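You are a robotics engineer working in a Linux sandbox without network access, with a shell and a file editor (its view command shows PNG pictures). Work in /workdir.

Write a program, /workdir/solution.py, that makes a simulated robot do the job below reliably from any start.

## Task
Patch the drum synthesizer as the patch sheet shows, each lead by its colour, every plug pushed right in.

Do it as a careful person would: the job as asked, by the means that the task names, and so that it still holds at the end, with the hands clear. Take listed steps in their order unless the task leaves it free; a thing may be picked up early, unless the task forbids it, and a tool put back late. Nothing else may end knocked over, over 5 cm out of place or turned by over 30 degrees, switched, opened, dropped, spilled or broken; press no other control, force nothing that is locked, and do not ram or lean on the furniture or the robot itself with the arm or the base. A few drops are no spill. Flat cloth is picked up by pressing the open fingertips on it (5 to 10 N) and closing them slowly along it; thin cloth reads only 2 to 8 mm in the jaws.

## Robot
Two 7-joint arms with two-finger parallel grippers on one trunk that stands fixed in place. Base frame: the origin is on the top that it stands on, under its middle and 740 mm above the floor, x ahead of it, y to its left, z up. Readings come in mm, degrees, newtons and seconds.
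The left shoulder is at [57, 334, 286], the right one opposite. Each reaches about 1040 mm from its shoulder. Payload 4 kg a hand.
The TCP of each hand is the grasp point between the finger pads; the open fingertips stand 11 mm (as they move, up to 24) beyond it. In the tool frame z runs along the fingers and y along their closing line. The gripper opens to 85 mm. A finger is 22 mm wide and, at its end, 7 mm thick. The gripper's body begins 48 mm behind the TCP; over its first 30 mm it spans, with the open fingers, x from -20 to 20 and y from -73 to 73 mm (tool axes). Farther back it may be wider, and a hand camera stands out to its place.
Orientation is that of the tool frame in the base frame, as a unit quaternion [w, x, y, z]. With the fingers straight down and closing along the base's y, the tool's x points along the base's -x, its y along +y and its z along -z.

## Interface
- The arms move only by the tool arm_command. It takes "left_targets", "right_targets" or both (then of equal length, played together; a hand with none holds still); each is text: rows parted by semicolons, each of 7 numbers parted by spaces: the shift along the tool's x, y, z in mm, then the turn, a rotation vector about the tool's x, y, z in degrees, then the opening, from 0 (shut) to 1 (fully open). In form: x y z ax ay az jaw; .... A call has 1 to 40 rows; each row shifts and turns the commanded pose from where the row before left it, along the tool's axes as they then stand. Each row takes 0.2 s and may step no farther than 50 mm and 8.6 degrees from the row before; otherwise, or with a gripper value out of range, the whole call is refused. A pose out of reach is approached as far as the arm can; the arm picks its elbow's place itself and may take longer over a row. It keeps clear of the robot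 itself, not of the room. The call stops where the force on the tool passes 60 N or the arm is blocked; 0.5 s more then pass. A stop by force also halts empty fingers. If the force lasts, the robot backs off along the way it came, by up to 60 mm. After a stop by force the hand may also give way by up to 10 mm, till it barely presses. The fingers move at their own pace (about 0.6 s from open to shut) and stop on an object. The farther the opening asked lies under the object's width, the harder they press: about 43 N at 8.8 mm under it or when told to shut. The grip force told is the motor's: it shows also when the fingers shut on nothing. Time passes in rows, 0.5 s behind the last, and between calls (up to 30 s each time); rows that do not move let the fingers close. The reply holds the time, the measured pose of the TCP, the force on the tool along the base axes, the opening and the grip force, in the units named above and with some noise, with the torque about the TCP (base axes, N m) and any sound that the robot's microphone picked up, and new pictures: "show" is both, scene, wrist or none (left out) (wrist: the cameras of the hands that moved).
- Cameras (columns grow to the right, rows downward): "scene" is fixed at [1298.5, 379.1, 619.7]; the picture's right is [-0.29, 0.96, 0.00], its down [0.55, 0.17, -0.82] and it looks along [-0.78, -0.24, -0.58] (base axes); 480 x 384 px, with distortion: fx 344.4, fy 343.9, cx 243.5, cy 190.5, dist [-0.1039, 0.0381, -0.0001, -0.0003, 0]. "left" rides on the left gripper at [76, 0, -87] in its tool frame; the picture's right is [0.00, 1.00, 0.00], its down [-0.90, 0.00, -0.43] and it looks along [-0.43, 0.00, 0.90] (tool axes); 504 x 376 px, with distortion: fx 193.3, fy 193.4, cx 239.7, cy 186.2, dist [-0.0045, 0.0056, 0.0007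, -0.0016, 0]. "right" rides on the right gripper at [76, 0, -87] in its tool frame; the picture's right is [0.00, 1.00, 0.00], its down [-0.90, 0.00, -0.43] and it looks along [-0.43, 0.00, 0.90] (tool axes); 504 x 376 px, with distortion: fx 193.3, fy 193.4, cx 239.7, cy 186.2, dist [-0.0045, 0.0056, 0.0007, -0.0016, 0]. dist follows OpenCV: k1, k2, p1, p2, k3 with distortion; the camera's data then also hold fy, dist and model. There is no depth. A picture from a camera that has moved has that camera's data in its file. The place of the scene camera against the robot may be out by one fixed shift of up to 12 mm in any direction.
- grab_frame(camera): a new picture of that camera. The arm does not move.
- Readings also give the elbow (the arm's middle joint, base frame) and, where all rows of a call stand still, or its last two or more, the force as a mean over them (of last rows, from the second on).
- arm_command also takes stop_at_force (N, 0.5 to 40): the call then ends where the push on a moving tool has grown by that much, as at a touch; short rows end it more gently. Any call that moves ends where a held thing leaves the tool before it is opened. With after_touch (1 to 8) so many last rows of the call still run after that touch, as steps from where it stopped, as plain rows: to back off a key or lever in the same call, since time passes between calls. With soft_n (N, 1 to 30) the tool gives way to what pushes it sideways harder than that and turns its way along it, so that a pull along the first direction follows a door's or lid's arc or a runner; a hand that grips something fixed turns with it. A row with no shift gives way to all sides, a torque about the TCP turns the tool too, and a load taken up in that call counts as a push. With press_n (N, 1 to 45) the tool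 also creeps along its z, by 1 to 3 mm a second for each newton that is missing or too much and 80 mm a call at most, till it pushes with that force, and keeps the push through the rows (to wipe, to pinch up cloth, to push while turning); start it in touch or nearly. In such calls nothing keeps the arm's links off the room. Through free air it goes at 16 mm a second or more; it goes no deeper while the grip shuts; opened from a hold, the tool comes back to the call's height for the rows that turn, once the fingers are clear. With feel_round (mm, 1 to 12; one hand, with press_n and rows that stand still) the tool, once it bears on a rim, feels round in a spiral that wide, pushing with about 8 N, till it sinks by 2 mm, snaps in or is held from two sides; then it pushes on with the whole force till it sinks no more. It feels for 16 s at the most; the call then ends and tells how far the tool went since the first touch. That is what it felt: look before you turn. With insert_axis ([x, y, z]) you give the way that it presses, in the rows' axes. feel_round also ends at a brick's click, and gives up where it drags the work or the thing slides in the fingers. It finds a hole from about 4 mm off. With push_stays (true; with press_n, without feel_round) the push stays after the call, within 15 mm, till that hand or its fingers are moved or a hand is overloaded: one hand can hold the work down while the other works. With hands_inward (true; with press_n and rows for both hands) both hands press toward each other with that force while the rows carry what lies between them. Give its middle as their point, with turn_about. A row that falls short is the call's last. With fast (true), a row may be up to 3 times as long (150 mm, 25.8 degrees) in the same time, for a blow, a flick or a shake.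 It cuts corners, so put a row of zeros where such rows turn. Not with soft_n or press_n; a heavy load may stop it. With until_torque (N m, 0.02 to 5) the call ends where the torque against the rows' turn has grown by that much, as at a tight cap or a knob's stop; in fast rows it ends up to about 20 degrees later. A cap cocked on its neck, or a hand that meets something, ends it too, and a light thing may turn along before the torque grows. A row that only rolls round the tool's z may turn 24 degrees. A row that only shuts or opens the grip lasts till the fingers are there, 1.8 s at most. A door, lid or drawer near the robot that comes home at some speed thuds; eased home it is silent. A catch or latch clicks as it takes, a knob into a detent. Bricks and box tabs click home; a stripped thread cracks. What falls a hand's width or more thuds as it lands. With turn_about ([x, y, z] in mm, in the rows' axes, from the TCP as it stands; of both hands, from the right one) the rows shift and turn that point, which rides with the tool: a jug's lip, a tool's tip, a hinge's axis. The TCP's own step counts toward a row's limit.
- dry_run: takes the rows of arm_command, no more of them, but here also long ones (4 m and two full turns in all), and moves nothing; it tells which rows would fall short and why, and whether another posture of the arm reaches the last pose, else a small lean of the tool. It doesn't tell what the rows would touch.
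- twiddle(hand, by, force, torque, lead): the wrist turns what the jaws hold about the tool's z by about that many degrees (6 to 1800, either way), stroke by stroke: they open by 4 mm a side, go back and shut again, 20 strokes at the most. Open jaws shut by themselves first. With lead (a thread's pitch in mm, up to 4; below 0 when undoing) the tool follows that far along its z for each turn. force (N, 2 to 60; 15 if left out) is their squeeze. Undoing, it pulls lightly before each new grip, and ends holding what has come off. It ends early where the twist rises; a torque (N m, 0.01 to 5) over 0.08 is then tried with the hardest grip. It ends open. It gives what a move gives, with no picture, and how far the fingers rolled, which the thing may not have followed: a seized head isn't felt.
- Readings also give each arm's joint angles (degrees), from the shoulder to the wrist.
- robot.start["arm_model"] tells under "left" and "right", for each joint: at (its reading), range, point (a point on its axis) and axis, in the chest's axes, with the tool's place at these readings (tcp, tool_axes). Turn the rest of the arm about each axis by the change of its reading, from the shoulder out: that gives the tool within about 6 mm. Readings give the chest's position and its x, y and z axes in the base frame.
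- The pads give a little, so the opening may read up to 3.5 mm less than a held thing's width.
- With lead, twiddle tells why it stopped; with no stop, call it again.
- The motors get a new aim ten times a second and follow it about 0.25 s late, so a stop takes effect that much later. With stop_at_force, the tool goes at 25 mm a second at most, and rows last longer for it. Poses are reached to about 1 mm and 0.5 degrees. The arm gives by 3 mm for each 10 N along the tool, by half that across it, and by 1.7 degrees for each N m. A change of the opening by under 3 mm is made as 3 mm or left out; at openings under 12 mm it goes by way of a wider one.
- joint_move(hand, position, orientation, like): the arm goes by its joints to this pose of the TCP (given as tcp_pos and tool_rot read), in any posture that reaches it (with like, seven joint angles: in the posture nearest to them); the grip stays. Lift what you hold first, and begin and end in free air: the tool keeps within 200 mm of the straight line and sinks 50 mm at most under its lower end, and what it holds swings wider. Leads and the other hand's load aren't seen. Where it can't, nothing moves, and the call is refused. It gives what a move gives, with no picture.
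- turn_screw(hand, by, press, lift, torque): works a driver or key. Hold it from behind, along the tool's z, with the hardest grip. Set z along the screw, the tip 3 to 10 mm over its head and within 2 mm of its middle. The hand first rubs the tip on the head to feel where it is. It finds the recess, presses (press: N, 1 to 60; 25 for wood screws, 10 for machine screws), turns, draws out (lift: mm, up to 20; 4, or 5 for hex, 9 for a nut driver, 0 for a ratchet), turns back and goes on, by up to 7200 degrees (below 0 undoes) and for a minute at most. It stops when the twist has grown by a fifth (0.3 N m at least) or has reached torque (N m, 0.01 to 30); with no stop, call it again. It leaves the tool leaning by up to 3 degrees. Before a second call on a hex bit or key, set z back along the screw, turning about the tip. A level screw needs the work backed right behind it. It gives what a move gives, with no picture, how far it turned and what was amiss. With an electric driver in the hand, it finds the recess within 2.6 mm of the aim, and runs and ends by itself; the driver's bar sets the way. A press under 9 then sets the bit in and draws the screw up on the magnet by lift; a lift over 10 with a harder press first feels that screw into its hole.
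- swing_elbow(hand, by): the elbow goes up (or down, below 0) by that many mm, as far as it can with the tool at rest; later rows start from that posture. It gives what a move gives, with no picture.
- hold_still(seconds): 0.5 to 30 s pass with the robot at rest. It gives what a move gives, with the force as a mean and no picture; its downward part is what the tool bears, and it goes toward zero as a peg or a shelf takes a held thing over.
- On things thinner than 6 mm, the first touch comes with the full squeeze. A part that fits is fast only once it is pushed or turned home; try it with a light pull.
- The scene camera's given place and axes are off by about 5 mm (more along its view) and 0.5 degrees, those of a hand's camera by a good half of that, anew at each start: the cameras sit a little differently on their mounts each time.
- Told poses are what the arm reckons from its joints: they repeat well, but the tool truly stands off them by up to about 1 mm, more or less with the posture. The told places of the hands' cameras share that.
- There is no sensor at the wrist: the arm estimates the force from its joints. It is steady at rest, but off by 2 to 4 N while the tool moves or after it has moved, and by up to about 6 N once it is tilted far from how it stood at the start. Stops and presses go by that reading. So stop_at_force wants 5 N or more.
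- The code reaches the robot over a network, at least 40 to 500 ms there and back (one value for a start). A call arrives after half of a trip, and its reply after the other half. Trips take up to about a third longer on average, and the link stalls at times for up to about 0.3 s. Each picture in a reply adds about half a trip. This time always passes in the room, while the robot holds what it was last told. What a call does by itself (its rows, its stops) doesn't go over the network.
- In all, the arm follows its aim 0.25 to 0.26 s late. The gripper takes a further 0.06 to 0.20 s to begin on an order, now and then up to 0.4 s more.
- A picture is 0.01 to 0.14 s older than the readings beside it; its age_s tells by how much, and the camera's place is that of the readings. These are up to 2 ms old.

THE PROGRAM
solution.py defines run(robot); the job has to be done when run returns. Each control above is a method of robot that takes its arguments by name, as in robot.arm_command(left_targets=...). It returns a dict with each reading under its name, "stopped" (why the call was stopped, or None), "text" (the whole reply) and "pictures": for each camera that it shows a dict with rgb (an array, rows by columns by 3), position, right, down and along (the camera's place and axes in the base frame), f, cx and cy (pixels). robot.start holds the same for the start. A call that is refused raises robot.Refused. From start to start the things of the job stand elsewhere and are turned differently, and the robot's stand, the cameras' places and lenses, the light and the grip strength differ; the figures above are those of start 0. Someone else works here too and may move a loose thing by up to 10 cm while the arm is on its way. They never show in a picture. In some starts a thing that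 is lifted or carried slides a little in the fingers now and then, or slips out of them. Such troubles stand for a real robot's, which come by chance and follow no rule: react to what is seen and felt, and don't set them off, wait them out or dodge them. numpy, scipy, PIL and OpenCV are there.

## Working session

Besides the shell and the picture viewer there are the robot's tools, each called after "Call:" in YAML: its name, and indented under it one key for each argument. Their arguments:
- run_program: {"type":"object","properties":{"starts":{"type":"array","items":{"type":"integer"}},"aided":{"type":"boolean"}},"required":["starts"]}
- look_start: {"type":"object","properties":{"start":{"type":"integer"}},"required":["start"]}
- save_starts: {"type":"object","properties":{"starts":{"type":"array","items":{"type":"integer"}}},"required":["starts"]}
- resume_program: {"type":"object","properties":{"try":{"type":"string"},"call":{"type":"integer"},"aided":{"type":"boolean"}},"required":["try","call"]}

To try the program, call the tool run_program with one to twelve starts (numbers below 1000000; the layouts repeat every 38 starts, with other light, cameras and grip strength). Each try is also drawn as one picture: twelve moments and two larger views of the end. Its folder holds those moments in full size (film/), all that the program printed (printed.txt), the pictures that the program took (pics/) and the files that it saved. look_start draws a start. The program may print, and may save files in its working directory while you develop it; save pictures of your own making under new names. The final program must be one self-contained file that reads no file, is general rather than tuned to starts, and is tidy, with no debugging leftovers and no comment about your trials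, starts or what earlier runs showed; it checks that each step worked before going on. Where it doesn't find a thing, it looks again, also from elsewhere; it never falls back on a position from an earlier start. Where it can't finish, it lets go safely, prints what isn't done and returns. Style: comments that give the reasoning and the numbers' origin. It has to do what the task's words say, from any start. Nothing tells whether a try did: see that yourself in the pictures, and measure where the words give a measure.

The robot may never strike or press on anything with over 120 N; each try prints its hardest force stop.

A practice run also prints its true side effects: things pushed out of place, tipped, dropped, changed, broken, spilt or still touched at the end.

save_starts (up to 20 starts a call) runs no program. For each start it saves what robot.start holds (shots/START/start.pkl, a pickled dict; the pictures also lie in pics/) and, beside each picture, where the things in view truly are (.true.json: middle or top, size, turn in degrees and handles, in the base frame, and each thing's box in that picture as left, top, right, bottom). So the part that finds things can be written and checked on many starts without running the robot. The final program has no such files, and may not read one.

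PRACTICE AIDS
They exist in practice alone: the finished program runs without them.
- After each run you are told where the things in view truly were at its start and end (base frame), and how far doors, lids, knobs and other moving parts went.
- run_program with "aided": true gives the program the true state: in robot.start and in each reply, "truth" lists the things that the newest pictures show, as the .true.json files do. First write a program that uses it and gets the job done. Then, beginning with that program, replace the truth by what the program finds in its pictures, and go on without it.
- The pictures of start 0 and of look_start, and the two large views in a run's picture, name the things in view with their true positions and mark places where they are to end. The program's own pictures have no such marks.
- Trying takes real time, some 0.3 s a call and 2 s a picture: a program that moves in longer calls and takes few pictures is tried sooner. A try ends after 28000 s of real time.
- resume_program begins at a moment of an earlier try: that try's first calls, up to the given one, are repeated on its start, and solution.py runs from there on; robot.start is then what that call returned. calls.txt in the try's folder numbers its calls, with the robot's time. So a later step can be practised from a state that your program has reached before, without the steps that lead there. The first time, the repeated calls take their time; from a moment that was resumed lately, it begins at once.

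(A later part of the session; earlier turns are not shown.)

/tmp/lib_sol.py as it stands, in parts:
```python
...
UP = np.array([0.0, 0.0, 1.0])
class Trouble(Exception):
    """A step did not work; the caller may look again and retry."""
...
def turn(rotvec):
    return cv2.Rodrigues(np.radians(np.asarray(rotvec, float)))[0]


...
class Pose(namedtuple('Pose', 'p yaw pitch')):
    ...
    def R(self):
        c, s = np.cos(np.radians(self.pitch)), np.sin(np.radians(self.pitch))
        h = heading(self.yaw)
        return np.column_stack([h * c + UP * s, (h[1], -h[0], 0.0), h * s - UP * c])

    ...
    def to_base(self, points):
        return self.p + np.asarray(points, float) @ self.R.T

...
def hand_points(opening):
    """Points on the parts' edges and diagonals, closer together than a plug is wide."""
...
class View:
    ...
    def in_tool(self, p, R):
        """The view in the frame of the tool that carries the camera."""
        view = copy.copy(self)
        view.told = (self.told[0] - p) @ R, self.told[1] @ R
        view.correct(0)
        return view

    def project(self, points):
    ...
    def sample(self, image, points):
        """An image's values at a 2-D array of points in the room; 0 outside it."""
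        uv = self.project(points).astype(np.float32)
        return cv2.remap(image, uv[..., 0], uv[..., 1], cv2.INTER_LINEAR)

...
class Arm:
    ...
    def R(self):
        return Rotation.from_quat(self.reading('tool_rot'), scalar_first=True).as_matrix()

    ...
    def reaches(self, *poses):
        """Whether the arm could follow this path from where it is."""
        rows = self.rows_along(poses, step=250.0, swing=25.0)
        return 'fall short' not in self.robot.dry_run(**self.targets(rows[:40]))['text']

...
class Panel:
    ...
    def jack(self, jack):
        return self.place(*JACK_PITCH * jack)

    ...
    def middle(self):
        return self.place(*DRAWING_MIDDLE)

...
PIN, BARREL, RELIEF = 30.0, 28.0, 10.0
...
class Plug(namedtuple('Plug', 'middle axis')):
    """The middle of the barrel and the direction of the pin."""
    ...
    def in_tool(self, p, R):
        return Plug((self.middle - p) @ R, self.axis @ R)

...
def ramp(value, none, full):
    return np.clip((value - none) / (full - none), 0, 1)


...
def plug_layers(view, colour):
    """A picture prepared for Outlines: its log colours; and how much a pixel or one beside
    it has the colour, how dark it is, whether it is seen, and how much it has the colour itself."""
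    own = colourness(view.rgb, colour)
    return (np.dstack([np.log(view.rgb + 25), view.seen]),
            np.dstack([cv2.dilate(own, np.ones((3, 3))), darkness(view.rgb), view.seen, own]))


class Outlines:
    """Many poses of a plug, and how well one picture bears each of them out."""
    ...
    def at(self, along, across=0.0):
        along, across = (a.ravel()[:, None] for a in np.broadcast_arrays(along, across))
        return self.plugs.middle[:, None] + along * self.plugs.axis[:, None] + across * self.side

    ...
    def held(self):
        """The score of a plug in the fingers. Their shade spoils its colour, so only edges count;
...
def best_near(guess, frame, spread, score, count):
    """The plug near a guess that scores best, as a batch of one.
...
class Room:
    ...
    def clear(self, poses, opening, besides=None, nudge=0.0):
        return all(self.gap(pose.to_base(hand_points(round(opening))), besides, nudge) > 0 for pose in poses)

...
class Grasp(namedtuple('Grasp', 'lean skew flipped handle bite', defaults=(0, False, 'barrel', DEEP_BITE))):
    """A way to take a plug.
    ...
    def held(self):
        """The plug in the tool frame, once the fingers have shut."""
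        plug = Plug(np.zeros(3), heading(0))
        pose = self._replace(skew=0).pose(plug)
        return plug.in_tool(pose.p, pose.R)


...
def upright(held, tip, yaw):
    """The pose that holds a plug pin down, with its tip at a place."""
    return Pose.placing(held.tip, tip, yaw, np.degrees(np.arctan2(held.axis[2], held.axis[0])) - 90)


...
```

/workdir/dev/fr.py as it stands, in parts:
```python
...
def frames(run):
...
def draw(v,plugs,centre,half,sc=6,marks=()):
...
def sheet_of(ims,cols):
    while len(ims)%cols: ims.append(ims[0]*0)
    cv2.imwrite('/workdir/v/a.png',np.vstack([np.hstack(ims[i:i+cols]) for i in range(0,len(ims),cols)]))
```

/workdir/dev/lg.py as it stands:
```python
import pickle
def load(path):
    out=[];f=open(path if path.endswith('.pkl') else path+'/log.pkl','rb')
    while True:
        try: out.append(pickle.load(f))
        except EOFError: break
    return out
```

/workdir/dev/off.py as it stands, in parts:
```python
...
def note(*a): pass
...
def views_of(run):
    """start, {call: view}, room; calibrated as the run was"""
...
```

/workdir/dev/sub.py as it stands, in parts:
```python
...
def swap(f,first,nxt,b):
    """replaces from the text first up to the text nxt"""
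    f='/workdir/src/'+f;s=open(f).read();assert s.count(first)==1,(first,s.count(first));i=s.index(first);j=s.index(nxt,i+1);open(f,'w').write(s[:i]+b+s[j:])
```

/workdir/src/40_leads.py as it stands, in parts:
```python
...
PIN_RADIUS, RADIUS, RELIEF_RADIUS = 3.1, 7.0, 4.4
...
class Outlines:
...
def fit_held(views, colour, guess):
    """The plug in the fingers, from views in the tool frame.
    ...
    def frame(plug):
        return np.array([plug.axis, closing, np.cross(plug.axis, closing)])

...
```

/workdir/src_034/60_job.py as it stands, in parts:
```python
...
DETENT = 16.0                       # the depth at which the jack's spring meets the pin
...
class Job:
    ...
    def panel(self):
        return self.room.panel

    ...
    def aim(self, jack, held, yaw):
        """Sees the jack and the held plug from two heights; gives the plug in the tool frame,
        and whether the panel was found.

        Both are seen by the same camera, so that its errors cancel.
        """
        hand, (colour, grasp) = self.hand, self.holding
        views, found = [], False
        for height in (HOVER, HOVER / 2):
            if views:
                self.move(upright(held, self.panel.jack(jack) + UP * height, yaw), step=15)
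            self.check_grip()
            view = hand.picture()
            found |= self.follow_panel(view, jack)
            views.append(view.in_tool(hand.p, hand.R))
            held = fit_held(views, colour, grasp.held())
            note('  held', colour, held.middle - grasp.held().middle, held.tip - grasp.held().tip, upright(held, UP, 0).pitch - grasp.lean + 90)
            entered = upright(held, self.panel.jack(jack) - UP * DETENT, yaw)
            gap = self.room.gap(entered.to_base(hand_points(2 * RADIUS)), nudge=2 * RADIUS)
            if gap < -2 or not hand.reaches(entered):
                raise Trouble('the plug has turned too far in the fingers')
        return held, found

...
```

```bash
cd /workdir/dev; cat off.py; ls ../runs | grep 030; ls ../runs/030_start* -d | head -1 | xargs -I{} sh -c 'ls {}; ls {}/pics | head -5; grep -n -E "held|entry" {}/printed.txt | head'
```

```text
"""offline helpers"""
import sys,glob,pickle,json,numpy as np
sys.path.insert(0,'/workdir/dev')
from lg import load
src=''.join(open(f).read() for f in sorted(glob.glob('/workdir/src/*.py')))
open('/tmp/lib_sol.py','w').write(src)
exec(compile(src,'/tmp/lib_sol.py','exec'))
def note(*a): pass
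np.set_printoptions(precision=1,suppress=True,linewidth=200)
class Fake:
    class Refused(Exception): pass
    def __init__(s,start): s.start=start
def shot(n): return pickle.load(open(f'/workdir/shots/{n}/start.pkl','rb'))
def states(run): return [(int(l.split(' ',2)[0]),l.split(' ',2)[1],eval(l.split(' ',2)[2])) for l in open(f'/workdir/runs/{run}/states.txt')]
def views_of(run):
    """start, {call: view}, room; calibrated as the run was"""
    L=load('/workdir/runs/'+run);rd=dict(L[0][2]);arms={n:Arm(Fake(L[0][2]),n,rd) for n in ('left','right')};out={}
    d=states(run)[0][2];cal={n:(np.array(g,np.float32),np.array(m)) for n,m,g,o in d['arms']}
    for i,(n,k,r) in enumerate(L):
        if n=='dry_run' or 'refused' in r: continue
        rd.update(r)
        if n=='grab_frame':
            c=k['camera'];v=View(c,r['pictures'][c],*cal.get(c,()));v.call=i;v.truth=r.get('truth');v.rd=dict(rd)
            if c in arms: v.hide(arms[c].parts()[:-1])
            out[i]=v
    room=Room(Panel(*d['panel']));room.sheet=Sheet(*d['sheet'])
    return L[0][2],out,room
def notes(run): return open(f'/workdir/runs/{run}/notes.txt').read().splitlines()
030_start60
030_start61
030_start62
030_start64
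030_start65
030_start67
030_start68
030_start70
030_start71
030_start85
030_start92
030_start96
calls.txt
film
film.png
log.pkl
notes.txt
pics
printed.txt
solution.py
states.txt
000_left.json
000_left.png
000_right.json
000_right.png
000_scene.json
```

```bash
cd /workdir/dev; grep -n -E "held|entry|follow" ../runs/030_start60/notes.txt | head; python - <<'E'
from off import *
st,V,room=views_of('030_start60');print(list(V)[:20])
E
```

```text
9:#49 71s   follow 13 True [0.5 0. ] 0.01 0.13
10:#49 71s   held blue [1.1 0.3 1.9] [0.8 0.4 2.1] 0.45
11:#52 73s   follow 14 True [ 0.4 -0.1] 0.01 0.16
12:#52 73s   held blue [1.1 0.4 2. ] [0.8 0.4 2.2] 0.45
13:#57 94s   entry (1, 2) -31.55 [  1.6   1.3 -22.9] [-0.7 -3.5 -1.9] [ 0.3 -1.  -1.3] 13.70  it sank and bears again, or is held from
25:#100 169s   follow 10 True [ 0.3 -1.2] 0.06 0.12
26:#100 169s   held blue [-0.6  0.3 -1.2] [ 0.2  0.1 -1.6] -1.11
27:#103 172s   follow 9 True [ 0.3 -0.9] 0.10 0.24
28:#103 172s   held blue [-0.7  0.3 -1.1] [ 0.2  0.1 -1.6] -1.35
29:#108 187s   entry (2, 0) -28.35 [ -0.3  -0.4 -18.5] [ 0.  -1.2 -0.4] [ 1.  -1.4 -0.9] 14.00  it sank and bears again, or is held from
[8, 12, 16, 20, 24, 28, 32, 36, 41, 49, 52, 82, 86, 91, 100, 103, 138, 142, 147, 157]
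```

```bash
cd /workdir/dev; sed -i 's/\.\* held (\\w+)/\\S+ +held (\\w+)/' t_held.py; grep -n "held (" t_held.py; time timeout 570 python t_held.py
```

```text
14:        if m:=re.match(r"#(\d+) \S+ +held (\w+)",l): H.append(int(m[1]));col=m[2]
030_start61 650 red old [ 3.9  0.8 -3.1] -6 new [-0.9  0.9 -1.7] 0 entry [-0.5, 0.6, -19.5]
030_start62 355 yellow old [-0.   0.6 -0.1] -0 new [ 1.4  0.8 -1.7] -3 entry [0.6, 0.7, -18.2]
030_start62 805 white old [ 4.3 -1.3 -4.6] -8 new [ 1.6 -1.5 -2.8] -4 entry [-1.0, -0.2, -18.3]
030_start65 657 red old [ 3.2  0.1 -6.8] -8 new [-3.  -0.1 -3.4] 1 entry [-0.7, 0.1, -17.4]
030_start67 299 yellow old [-0.2  0.7  0.6] -0 new [ 0.8  0.8 -2.4] -2 entry [0.4, 0.5, -19.5]
030_start68 476 purple old [ 1.  -1.2 -0.9] -2 new [-0.5 -1.5  0.4] 0 entry [-1.3, -0.8, -14.0]
030_start70 50 blue old [ 3.  -1.7 -0.8] -3 new [ 2.3 -1.6  1. ] -2 entry [1.5, -0.8, -18.2]
030_start70 585 red old [-2.1  0.6  4.3] 1 new [-1.1  0.5  1.1] 2 entry [2.8, -4.5, -20.7]
030_start71 579 red old [-0.5 -1.4  0.2] 0 new [-1.1  0.8  0.3] 1 entry [0.5, 0.1, -20.1]
030_start71 887 green old [ 0.9 -0.1 -0.4] -2 new [-0.5 -0.4  0.4] -0 entry [0.1, 0.1, -17.5]
030_start85 597 red old [-0.2  0.  -2.6] -2 new [-4.   2.5  0.2] 4 entry [-1.0, -1.1, -1.0]
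030_start85 610 red old [-5.7 -0.9  0.4] 2 new [-8.4 -1.1  6.1] 0 entry [1.7, 2.3, -19.4]
132 [0.1 0.4 1.2 7.1] 201.36539387702942
real	3m27.108s
user	3m25.477s
sys	0m1.412s
```

View /workdir/v/a.png

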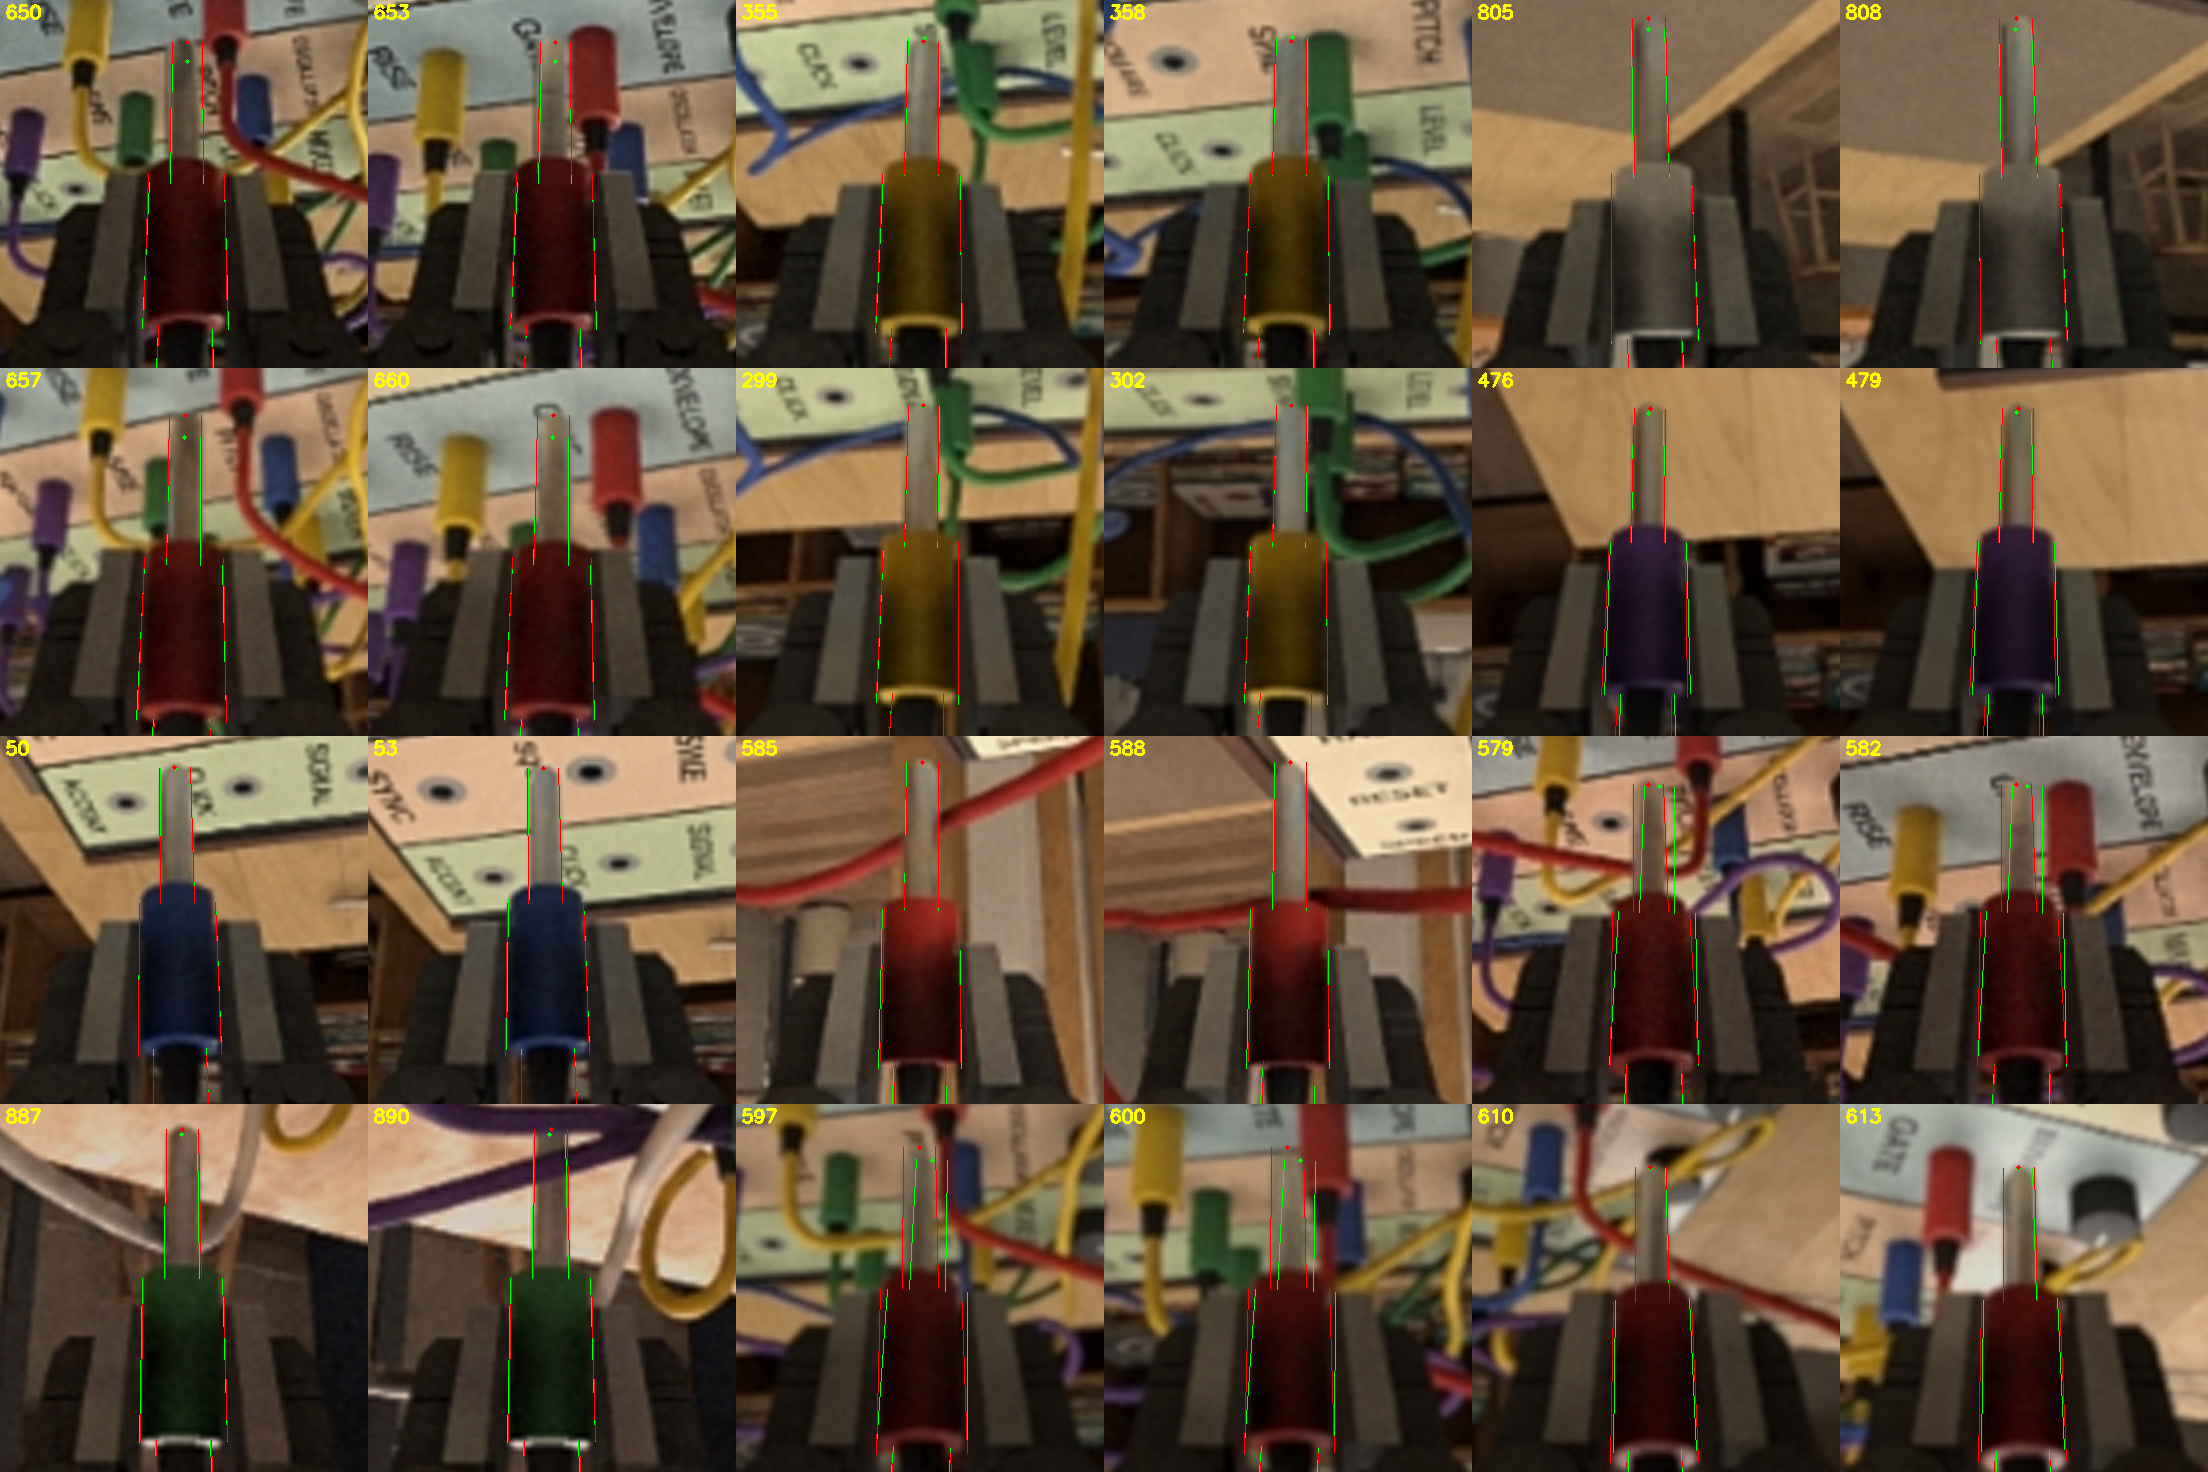

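```bash
cd /workdir/dev; cat t_miss.py; sed -n '/^def fit_held/,/^def convincing/p' ../src_034/40_leads.py
```

```text
from fr import *
ims=[]
for run,cases,truth in (('034_start1061',[('red',(1,0),858,861),('red',(1,0),974,977)],{(1,0):(536,174),(2,3):(674,116),(3,0):(616,253),(0,1):(529,102)}),
   ('034_start1063',[('yellow',(1,1),380,383),('yellow',(1,1),393,396),('yellow',(1,1),458,461),('yellow',(1,1),471,474),('red',(1,0),870,873),('red',(1,0),883,886)],{(1,0):(505,141),(2,3):(643,84),(3,0):(584,221),(0,0):(466,101)})):
    G,view,room,C=frames(run);print(run,C,[room.panel.jack(j)[:2]-t for j,t in truth.items()])
    j=Job.__new__(Job);j.room=room;p0=room.panel
    for colour,jack,a,b in cases:
        V=[view(a,14),view(b,14)];pitch=np.degrees(np.arctan2(V[0].R[2,0],-V[0].R[2,2]));lean=min((63,58,53,48,44),key=lambda l:abs(l-90-pitch))
        g=Grasp(lean,bite=6.5);room.panel=p0;T=[]
        for v in V:
            js=spot_jacks(v,room.panel,4);ok=j.follow_panel(v,jack);T.append(v.in_tool(v.p,v.R));h=fit_held(T,colour,g.held())
            print(' ',v.call,colour,'pitch %.1f'%pitch,'jacks',len(js),jack in js,'panel moved',room.panel.jack(jack)-p0.jack(jack),'held',h.middle-g.held().middle,h.tip-g.held().tip,'%.1f'%(upright(h,UP,0).pitch-lean+90))
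        for t in T: ims.append(draw(t,[(h,(0,255,0)),(g.held(),(255,255,0))],h.middle+h.axis*12,46,5))
sheet_of(ims,4)
def fit_held(views, colour, guess):
    """The plug in the fingers, from views in the tool frame.

    Flat pads let it slide and turn between them, but hardly across them. It
    mostly sits as it was taken, yet a pull on its cord can turn it far.
    """
    layers = [plug_layers(view, colour) for view in views]
    closing = np.array([0.0, 1.0, 0.0])

    def score(plugs, offsets):
        return (np.mean([Outlines(view, layer, plugs).held() for view, layer in zip(views, layers)], 0)
                - 0.06 * np.sum(np.log1p(offsets ** 2 * (2, 2, 4, 2, 20)), 1))

    frame = np.array([guess.axis, closing, np.cross(guess.axis, closing)])
    best = best_near(guess, frame, (4, 1.1, 2.7, 2, 11), score, 5000)
    return Plug(best.middle[0], best.axis[0])


def convincing(evidence, least):
```

```bash
cd /workdir/dev; cat > t_held2.py <<'E'
from fr import *
import sys
def three(views,colour,guess):
    layers = [plug_layers(view, colour) for view in views]
    change = ramp(np.ptp([layer[0] for layer in layers], axis=0)[..., :3].max(-1), 0.1, 0.3)
    closing = np.array([0.0, 1.0, 0.0])
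    def score(plugs, offsets):
        return (np.mean([Outlines(view, layer, plugs).held() for view, layer in zip(views, layers)], 0)
                - 0.06 * np.sum(np.log1p(offsets ** 2 * (2, 2, 4, 2, 20)), 1))
    out=[]
    for angle in (0,28,-28):
        s=guess._replace(axis=turn(closing*angle)@guess.axis)
        b=best_near(s,np.array([s.axis,closing,np.cross(s.axis,closing)]),(4, 1.1, 2.7, 2, 11 if angle==0 else 6),score,5000)
        pin=Outlines(views[0],layers[0],b).at(np.linspace(BARREL / 2, BARREL / 2 + PIN - 4, 9))
        p=Plug(b.middle[0],b.axis[0])
        out.append((upright(p,UP,0).pitch-upright(guess,UP,0).pitch,score(b,np.zeros((1,5)))[0],views[0].sample(change,pin).mean(),np.linalg.norm(p.middle-guess.middle)))
    return out
def show(tag,o):
    m=[s-1.5*c for a,s,c,d in o]
    print(tag,' | '.join('%4.0f° s%.2f c%.2f d%.1f'%x for x in o),' adv %.2f %.2f'%(m[1]-m[0],m[2]-m[0]),flush=True)
if sys.argv[1]=='0':
  for run,cases in (('034_start1061',[('red',858,861),('red',974,977)]),('034_start1063',[('yellow',380,383),('yellow',393,396),('yellow',458,461),('yellow',471,474),('red',870,873),('red',883,886)])):
    G,view,room,C=frames(run)
    for colour,a,b in cases:
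        V=[view(a,14),view(b,14)];pitch=np.degrees(np.arctan2(V[0].R[2,0],-V[0].R[2,2]));lean=min((63,58,53,48,44),key=lambda l:abs(l-90-pitch))
        show(f'X {run} {a}',three([v.in_tool(v.p,v.R) for v in V],colour,Grasp(lean,bite=6.5).held()))
D=pickle.load(open('/tmp/held030.pkl','rb'))
for run,col,lean,bite,T,e in D[int(sys.argv[1])::2]:
    for t in T: t.rgb=t.rgb.astype(np.float32);t.seen=t.seen.astype(np.float32)
    show(f'{run} {T[0].call}',three(T,col,Grasp(lean,bite=bite).held()));T.clear()
E
export OMP_NUM_THREADS=1; (python t_held2.py 0 > /tmp/h0.txt & python t_held2.py 1 > /tmp/h1.txt; wait); grep ^X /tmp/h0.txt; cat /tmp/h0.txt /tmp/h1.txt | grep -v ^X | awk '{m=$NF>$(NF-1)?$NF:$(NF-1); print m, $0}' | sort -rn | head -20
```

```text
X 034_start1061 858   -1° s4.98 c0.90 d5.1 |  -28° s4.86 c0.99 d6.5 |   30° s4.90 c0.11 d2.0  adv -0.25 1.10
X 034_start1061 974   -1° s5.44 c0.06 d0.8 |  -28° s5.17 c0.29 d7.9 |   -1° s5.44 c0.06 d0.9  adv -0.61 -0.00
X 034_start1063 380   -1° s5.10 c0.14 d8.3 |  -28° s4.82 c0.22 d6.6 |   -2° s5.18 c0.10 d9.0  adv -0.40 0.14
X 034_start1063 393    0° s4.10 c0.68 d10.9 |  -28° s3.93 c0.62 d12.0 |   29° s4.60 c0.22 d13.7  adv -0.08 1.19
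X 034_start1063 458    1° s5.15 c0.06 d2.1 |  -28° s5.04 c0.51 d4.9 |    1° s5.16 c0.07 d2.2  adv -0.78 0.00
X 034_start1063 471    4° s5.32 c0.09 d2.2 |  -10° s5.21 c0.20 d1.1 |    9° s5.31 c0.12 d0.9  adv -0.27 -0.05
X 034_start1063 870   -1° s4.74 c0.11 d2.6 |  -28° s4.68 c0.88 d2.0 |   31° s4.68 c0.26 d9.9  adv -1.22 -0.29
X 034_start1063 883    3° s5.02 c0.21 d7.1 |  -28° s4.75 c0.47 d5.1 |    1° s5.07 c0.20 d7.5  adv -0.67 0.07
0.20 030_start71 335   -0° s5.10 c0.05 d1.1 |  -28° s4.90 c0.19 d1.4 |   -1° s5.30 c0.06 d1.9  adv -0.41 0.20
0.08 030_start62 522   -1° s5.21 c0.07 d0.4 |   -8° s5.29 c0.07 d5.4 |    0° s5.19 c0.06 d0.6  adv 0.08 -0.00
0.07 030_start71 887   -2° s5.59 c0.37 d0.5 |   -6° s5.63 c0.35 d1.0 |   -2° s5.62 c0.37 d1.0  adv 0.07 0.02
0.07 030_start65 657   -8° s5.42 c0.28 d4.2 |  -11° s5.44 c0.31 d3.7 |    3° s5.29 c0.14 d6.2  adv -0.03 0.07
0.03 030_start96 749    1° s4.79 c0.04 d3.2 |  -20° s4.41 c0.04 d1.6 |    3° s4.81 c0.04 d4.1  adv -0.38 0.03
0.02 030_start85 273   -3° s5.38 c0.17 d1.6 |  -28° s5.16 c0.22 d0.7 |   -0° s5.27 c0.08 d0.9  adv -0.31 0.02
0.02 030_start68 711    0° s5.01 c0.06 d2.1 |  -28° s4.84 c0.27 d8.0 |    1° s5.03 c0.07 d2.1  adv -0.48 0.02
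0.02 030_start68 586    2° s5.26 c0.16 d1.6 |   -2° s5.26 c0.17 d5.6 |    3° s5.28 c0.15 d1.6  adv -0.01 0.02
0.02 030_start62 50   -0° s5.32 c0.13 d1.8 |  -28° s4.99 c0.12 d11.1 |   -1° s5.34 c0.12 d2.5  adv -0.32 0.02
0.01 030_start96 587    1° s5.08 c0.02 d1.6 |  -28° s4.84 c0.33 d1.0 |    5° s5.09 c0.03 d0.7  adv -0.70 0.01
0.01 030_start96 217   -1° s4.97 c0.02 d0.5 |   -2° s4.98 c0.02 d0.6 |   -2° s4.98 c0.02 d0.4  adv 0.01 0.01
0.01 030_start92 756    0° s5.15 c0.18 d2.6 |    1° s5.16 c0.18 d2.6 |    1° s5.16 c0.18 d2.6  adv 0.01 0.01
0.01 030_start92 667   -2° s5.11 c0.10 d2.0 |  -28° s4.58 c0.23 d1.3 |   -2° s5.11 c0.10 d1.9  adv -0.73 0.01
0.01 030_start92 382    0° s5.16 c0.03 d1.3 |  -28° s4.91 c0.31 d0.3 |    1° s5.15 c0.02 d1.5  adv -0.67 0.01
0.01 030_start92 102   -2° s5.39 c0.05 d0.8 |   -3° s5.41 c0.04 d0.9 |   -2° s5.40 c0.05 d0.8  adv 0.01 0.01
0.01 030_start85 610    2° s5.48 c0.13 d4.7 |  -28° s4.72 c0.43 d2.4 |    3° s5.48 c0.13 d4.3  adv -1.22 0.01
0.01 030_start85 50   -4° s5.15 c0.35 d0.3 |   -5° s5.16 c0.34 d0.3 |   -3° s5.11 c0.35 d3.6  adv 0.01 -0.06
0.01 030_start70 703   -2° s5.11 c0.03 d1.0 |   -4° s5.12 c0.03 d0.9 |   -3° s5.12 c0.03 d0.9  adv 0.01 0.01
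0.01 030_start70 648    1° s5.19 c0.03 d1.7 |  -28° s4.98 c0.26 d10.7 |    2° s5.19 c0.03 d2.2  adv -0.55 0.01
0.01 030_start70 413   -2° s5.29 c0.08 d2.3 |  -28° s5.09 c0.20 d2.3 |   -3° s5.31 c0.09 d2.9  adv -0.37 0.01
```

```bash
cd /workdir/dev; python - <<'E'
from sub import *
swap('40_leads.py','def fit_held','def convincing','''def fit_held(views, colour, guess):
    """The plug in the fingers, from views in the tool frame.

    Flat pads let it slide and turn between them, but hardly across them. It mostly
    sits as it was taken, yet a pull on its cord can turn it far. A far turn is believed
    where it fits clearly better, above all where its pin looks more alike in all views:
    the true one does, while the background changes.
    """
    layers = [plug_layers(view, colour) for view in views]
    change = ramp(np.ptp([layer[0] for layer in layers], axis=0)[..., :3].max(-1), 0.1, 0.3)
    closing = np.array([0.0, 1.0, 0.0])

    def score(plugs, offsets):
        return (np.mean([Outlines(view, layer, plugs).held() for view, layer in zip(views, layers)], 0)
                - 0.06 * np.sum(np.log1p(offsets ** 2 * (2, 2, 4, 2, 20)), 1))

    def fit(angle, play, doubt):
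        axis = turn(closing * angle) @ guess.axis
        best = best_near(Plug(guess.middle, axis), np.array([axis, closing, np.cross(axis, closing)]),
                         (4, 1.1, 2.7, 2, play), score, 5000)
        pin = Outlines(views[0], layers[0], best).at(BARREL / 2 + np.linspace(0, PIN - 4, 9))
        merit = score(best, np.zeros((1, 5)))[0] - 1.5 * views[0].sample(change, pin).mean() - doubt
        return merit, Plug(best.middle[0], best.axis[0])

    return max(fit(0, 11, 0), fit(28, 6, 0.5), fit(-28, 6, 0.5), key=lambda fitted: fitted[0])[1]


''')
swap('60_job.py','''            held = fit_held(views, colour, grasp.held())''','        return held, found','''        held = fit_held(views, colour, grasp.held())
        note('  held', colour, held.middle - grasp.held().middle, held.tip - grasp.held().tip, upright(held, UP, 0).pitch - grasp.lean + 90)
        entered = upright(held, self.panel.jack(jack) - UP * DETENT, yaw)
        gap = self.room.gap(entered.to_base(hand_points(2 * RADIUS)), nudge=2 * RADIUS)
        if gap < -2 or not hand.reaches(entered):
            raise Trouble('the plug has turned too far in the fingers')
''')
E
sed -n '/def aim/,/def sweep/p' ../src/60_job.py; grep -c . ../runs/034_start1063/calls.txt; cat ../runs/034_start1063/printed.txt | tail -40; grep grab ../runs/034_start1063/calls.txt | awk '$1>1195' | cut -c1-40 | head -60 | tr '\n' ';'
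```

```text
    def aim(self, jack, held, yaw):
        """Sees the jack and the held plug from two heights; gives the plug in the tool frame,
        and whether the panel was found.

        Both are seen by the same camera, so that its errors cancel.
        """
        hand, (colour, grasp) = self.hand, self.holding
        views, found = [], False
        for height in (HOVER, HOVER / 2):
            if views:
                self.move(upright(held, self.panel.jack(jack) + UP * height, yaw), step=15)
            self.check_grip()
            view = hand.picture()
            found |= self.follow_panel(view, jack)
            views.append(view.in_tool(hand.p, hand.R))
        held = fit_held(views, colour, grasp.held())
        note('  held', colour, held.middle - grasp.held().middle, held.tip - grasp.held().tip, upright(held, UP, 0).pitch - grasp.lean + 90)
        entered = upright(held, self.panel.jack(jack) - UP * DETENT, yaw)
        gap = self.room.gap(entered.to_base(hand_points(2 * RADIUS)), nudge=2 * RADIUS)
        if gap < -2 or not hand.reaches(entered):
            raise Trouble('the plug has turned too far in the fingers')
        return held, found

    def sweep(self, pose):
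2111
Setback at 907 s: the plug has folded up in the fingers.
Setback at 1636 s: there is no room for the hand.
Setback at 2360 s: the plug is not in the fingers.
Setback at 2524 s: the plug is not in the fingers.
Setback at 2738 s: the plug is not in the fingers.
Setback at 2924 s: the plug is no longer where it was.
Setback at 3137 s: no loose white plug is in sight.
Setback at 3349 s: no loose white plug is in sight.
Setback at 3583 s: the plug is no longer where it was.
Setback at 3801 s: the plug is no longer where it was.
Setback at 4001 s: no loose white plug is in sight.
Not done: the white plug in module 1, jack 2 is missing.
1215 2549.4 s grab_frame;1220 2557.2 s grab_frame;1226 2567.8 s grab_frame;1236 2584.8 s grab_frame;1243 2595.2 s grab_frame;1256 2615.3 s grab_frame;1262 2626.2 s grab_frame;1275 2642.6 s grab_frame;1288 2658.7 s grab_frame;1297 2674.6 s grab_frame;1304 2691.6 s grab_frame;1311 2708.7 s grab_frame;1326 2731.3 s grab_frame;1343 2770.4 s grab_frame;1349 2780.9 s grab_frame;1359 2799.0 s grab_frame;1369 2816.9 s grab_frame;1378 2832.7 s grab_frame;1384 2839.2 s grab_frame;1397 2859.0 s grab_frame;1403 2870.2 s grab_frame;1409 2876.5 s grab_frame;1419 2894.7 s grab_frame;1432 2923.6 s grab_frame;1443 2951.0 s grab_frame;1448 2958.4 s grab_frame;1454 2968.6 s grab_frame;1464 2986.7 s grab_frame;1471 2997.1 s grab_frame;1483 3015.7 s grab_frame;1489 3026.5 s grab_frame;1502 3042.7 s grab_frame;1515 3059.0 s grab_frame;1521 3065.0 s grab_frame;1530 3079.8 s grab_frame;1537 3096.7 s grab_frame;1546 3114.8 s grab_frame;1555 3132.0 s grab_frame;1560 3136.8 s grab_frame;1570 3155.5 s grab_frame;1575 3163.2 s grab_frame;1581 3173.5 s grab_frame;1591 3191.5 s grab_frame;1598 3202.1 s grab_frame;1610 3221.0 s grab_frame;1616 3231.9 s grab_frame;1629 3248.3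 s grab_frame;1642 3264.3 s grab_frame;1651 3280.4 s grab_frame;1658 3297.2 s grab_frame;1665 3309.1 s grab_frame;1677 3327.1 s grab_frame;1685 3342.5 s grab_frame;1690 3349.5 s grab_frame;1701 3368.8 s grab_frame;1706 3376.4 s grab_frame;1712 3386.6 s grab_frame;1722 3404.8 s grab_frame;1729 3415.2 s grab_frame;1741 3434.1 s grab_frame;
```

```bash
cd /workdir/dev; cat > t_perch.py <<'E'
from fr import *
G,view,room,C=frames('034_start1063')
T=np.array([559,225,103.])
ims=[]
for i in [g for g in G if g>1200][:60]:
    v=view(i);u=v.project(T)
    if 20<u[0]<484 and 20<u[1]<356 and v.seen[int(u[1]),int(u[0])]>0.5 and len(ims)<15:
        print(i,v.position,np.linalg.norm(v.position-T));ims.append(draw(v,[],T,50,4,[T]))
sheet_of(ims,5)
E
python t_perch.py
```

```text
1215 [473.4 120.6 276.2] 219.59157366987918
1220 [545.8 143.8 275.6] 191.1952980814332
1262 [682.7 353.9 276.5] 249.01893101452129
1297 [585.1 205.6 288.3] 188.15912821561946
1304 [710.4 178.1 287. ] 242.8948985605008
1326 [516.3 -36.  249.5] 302.33486205092504
1369 [546.2 143.9 275.9] 191.40048116045278
1403 [683.8 353.8 276.4] 249.42681872518395
1419 [585.8 205.3 289. ] 188.9730381229545
1432 [483.7   4.3 243.1] 272.0561900203006
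1443 [502.2  85.4 276.3] 229.65082836602502
1448 [546.6 144.6 276.8] 191.89491032468686
1489 [684.2 354.1 276.3] 249.75234831822004
1530 [586. 205. 289.] 189.0229548075286
1537 [712.9 184.3 287.1] 243.37148968990675
```

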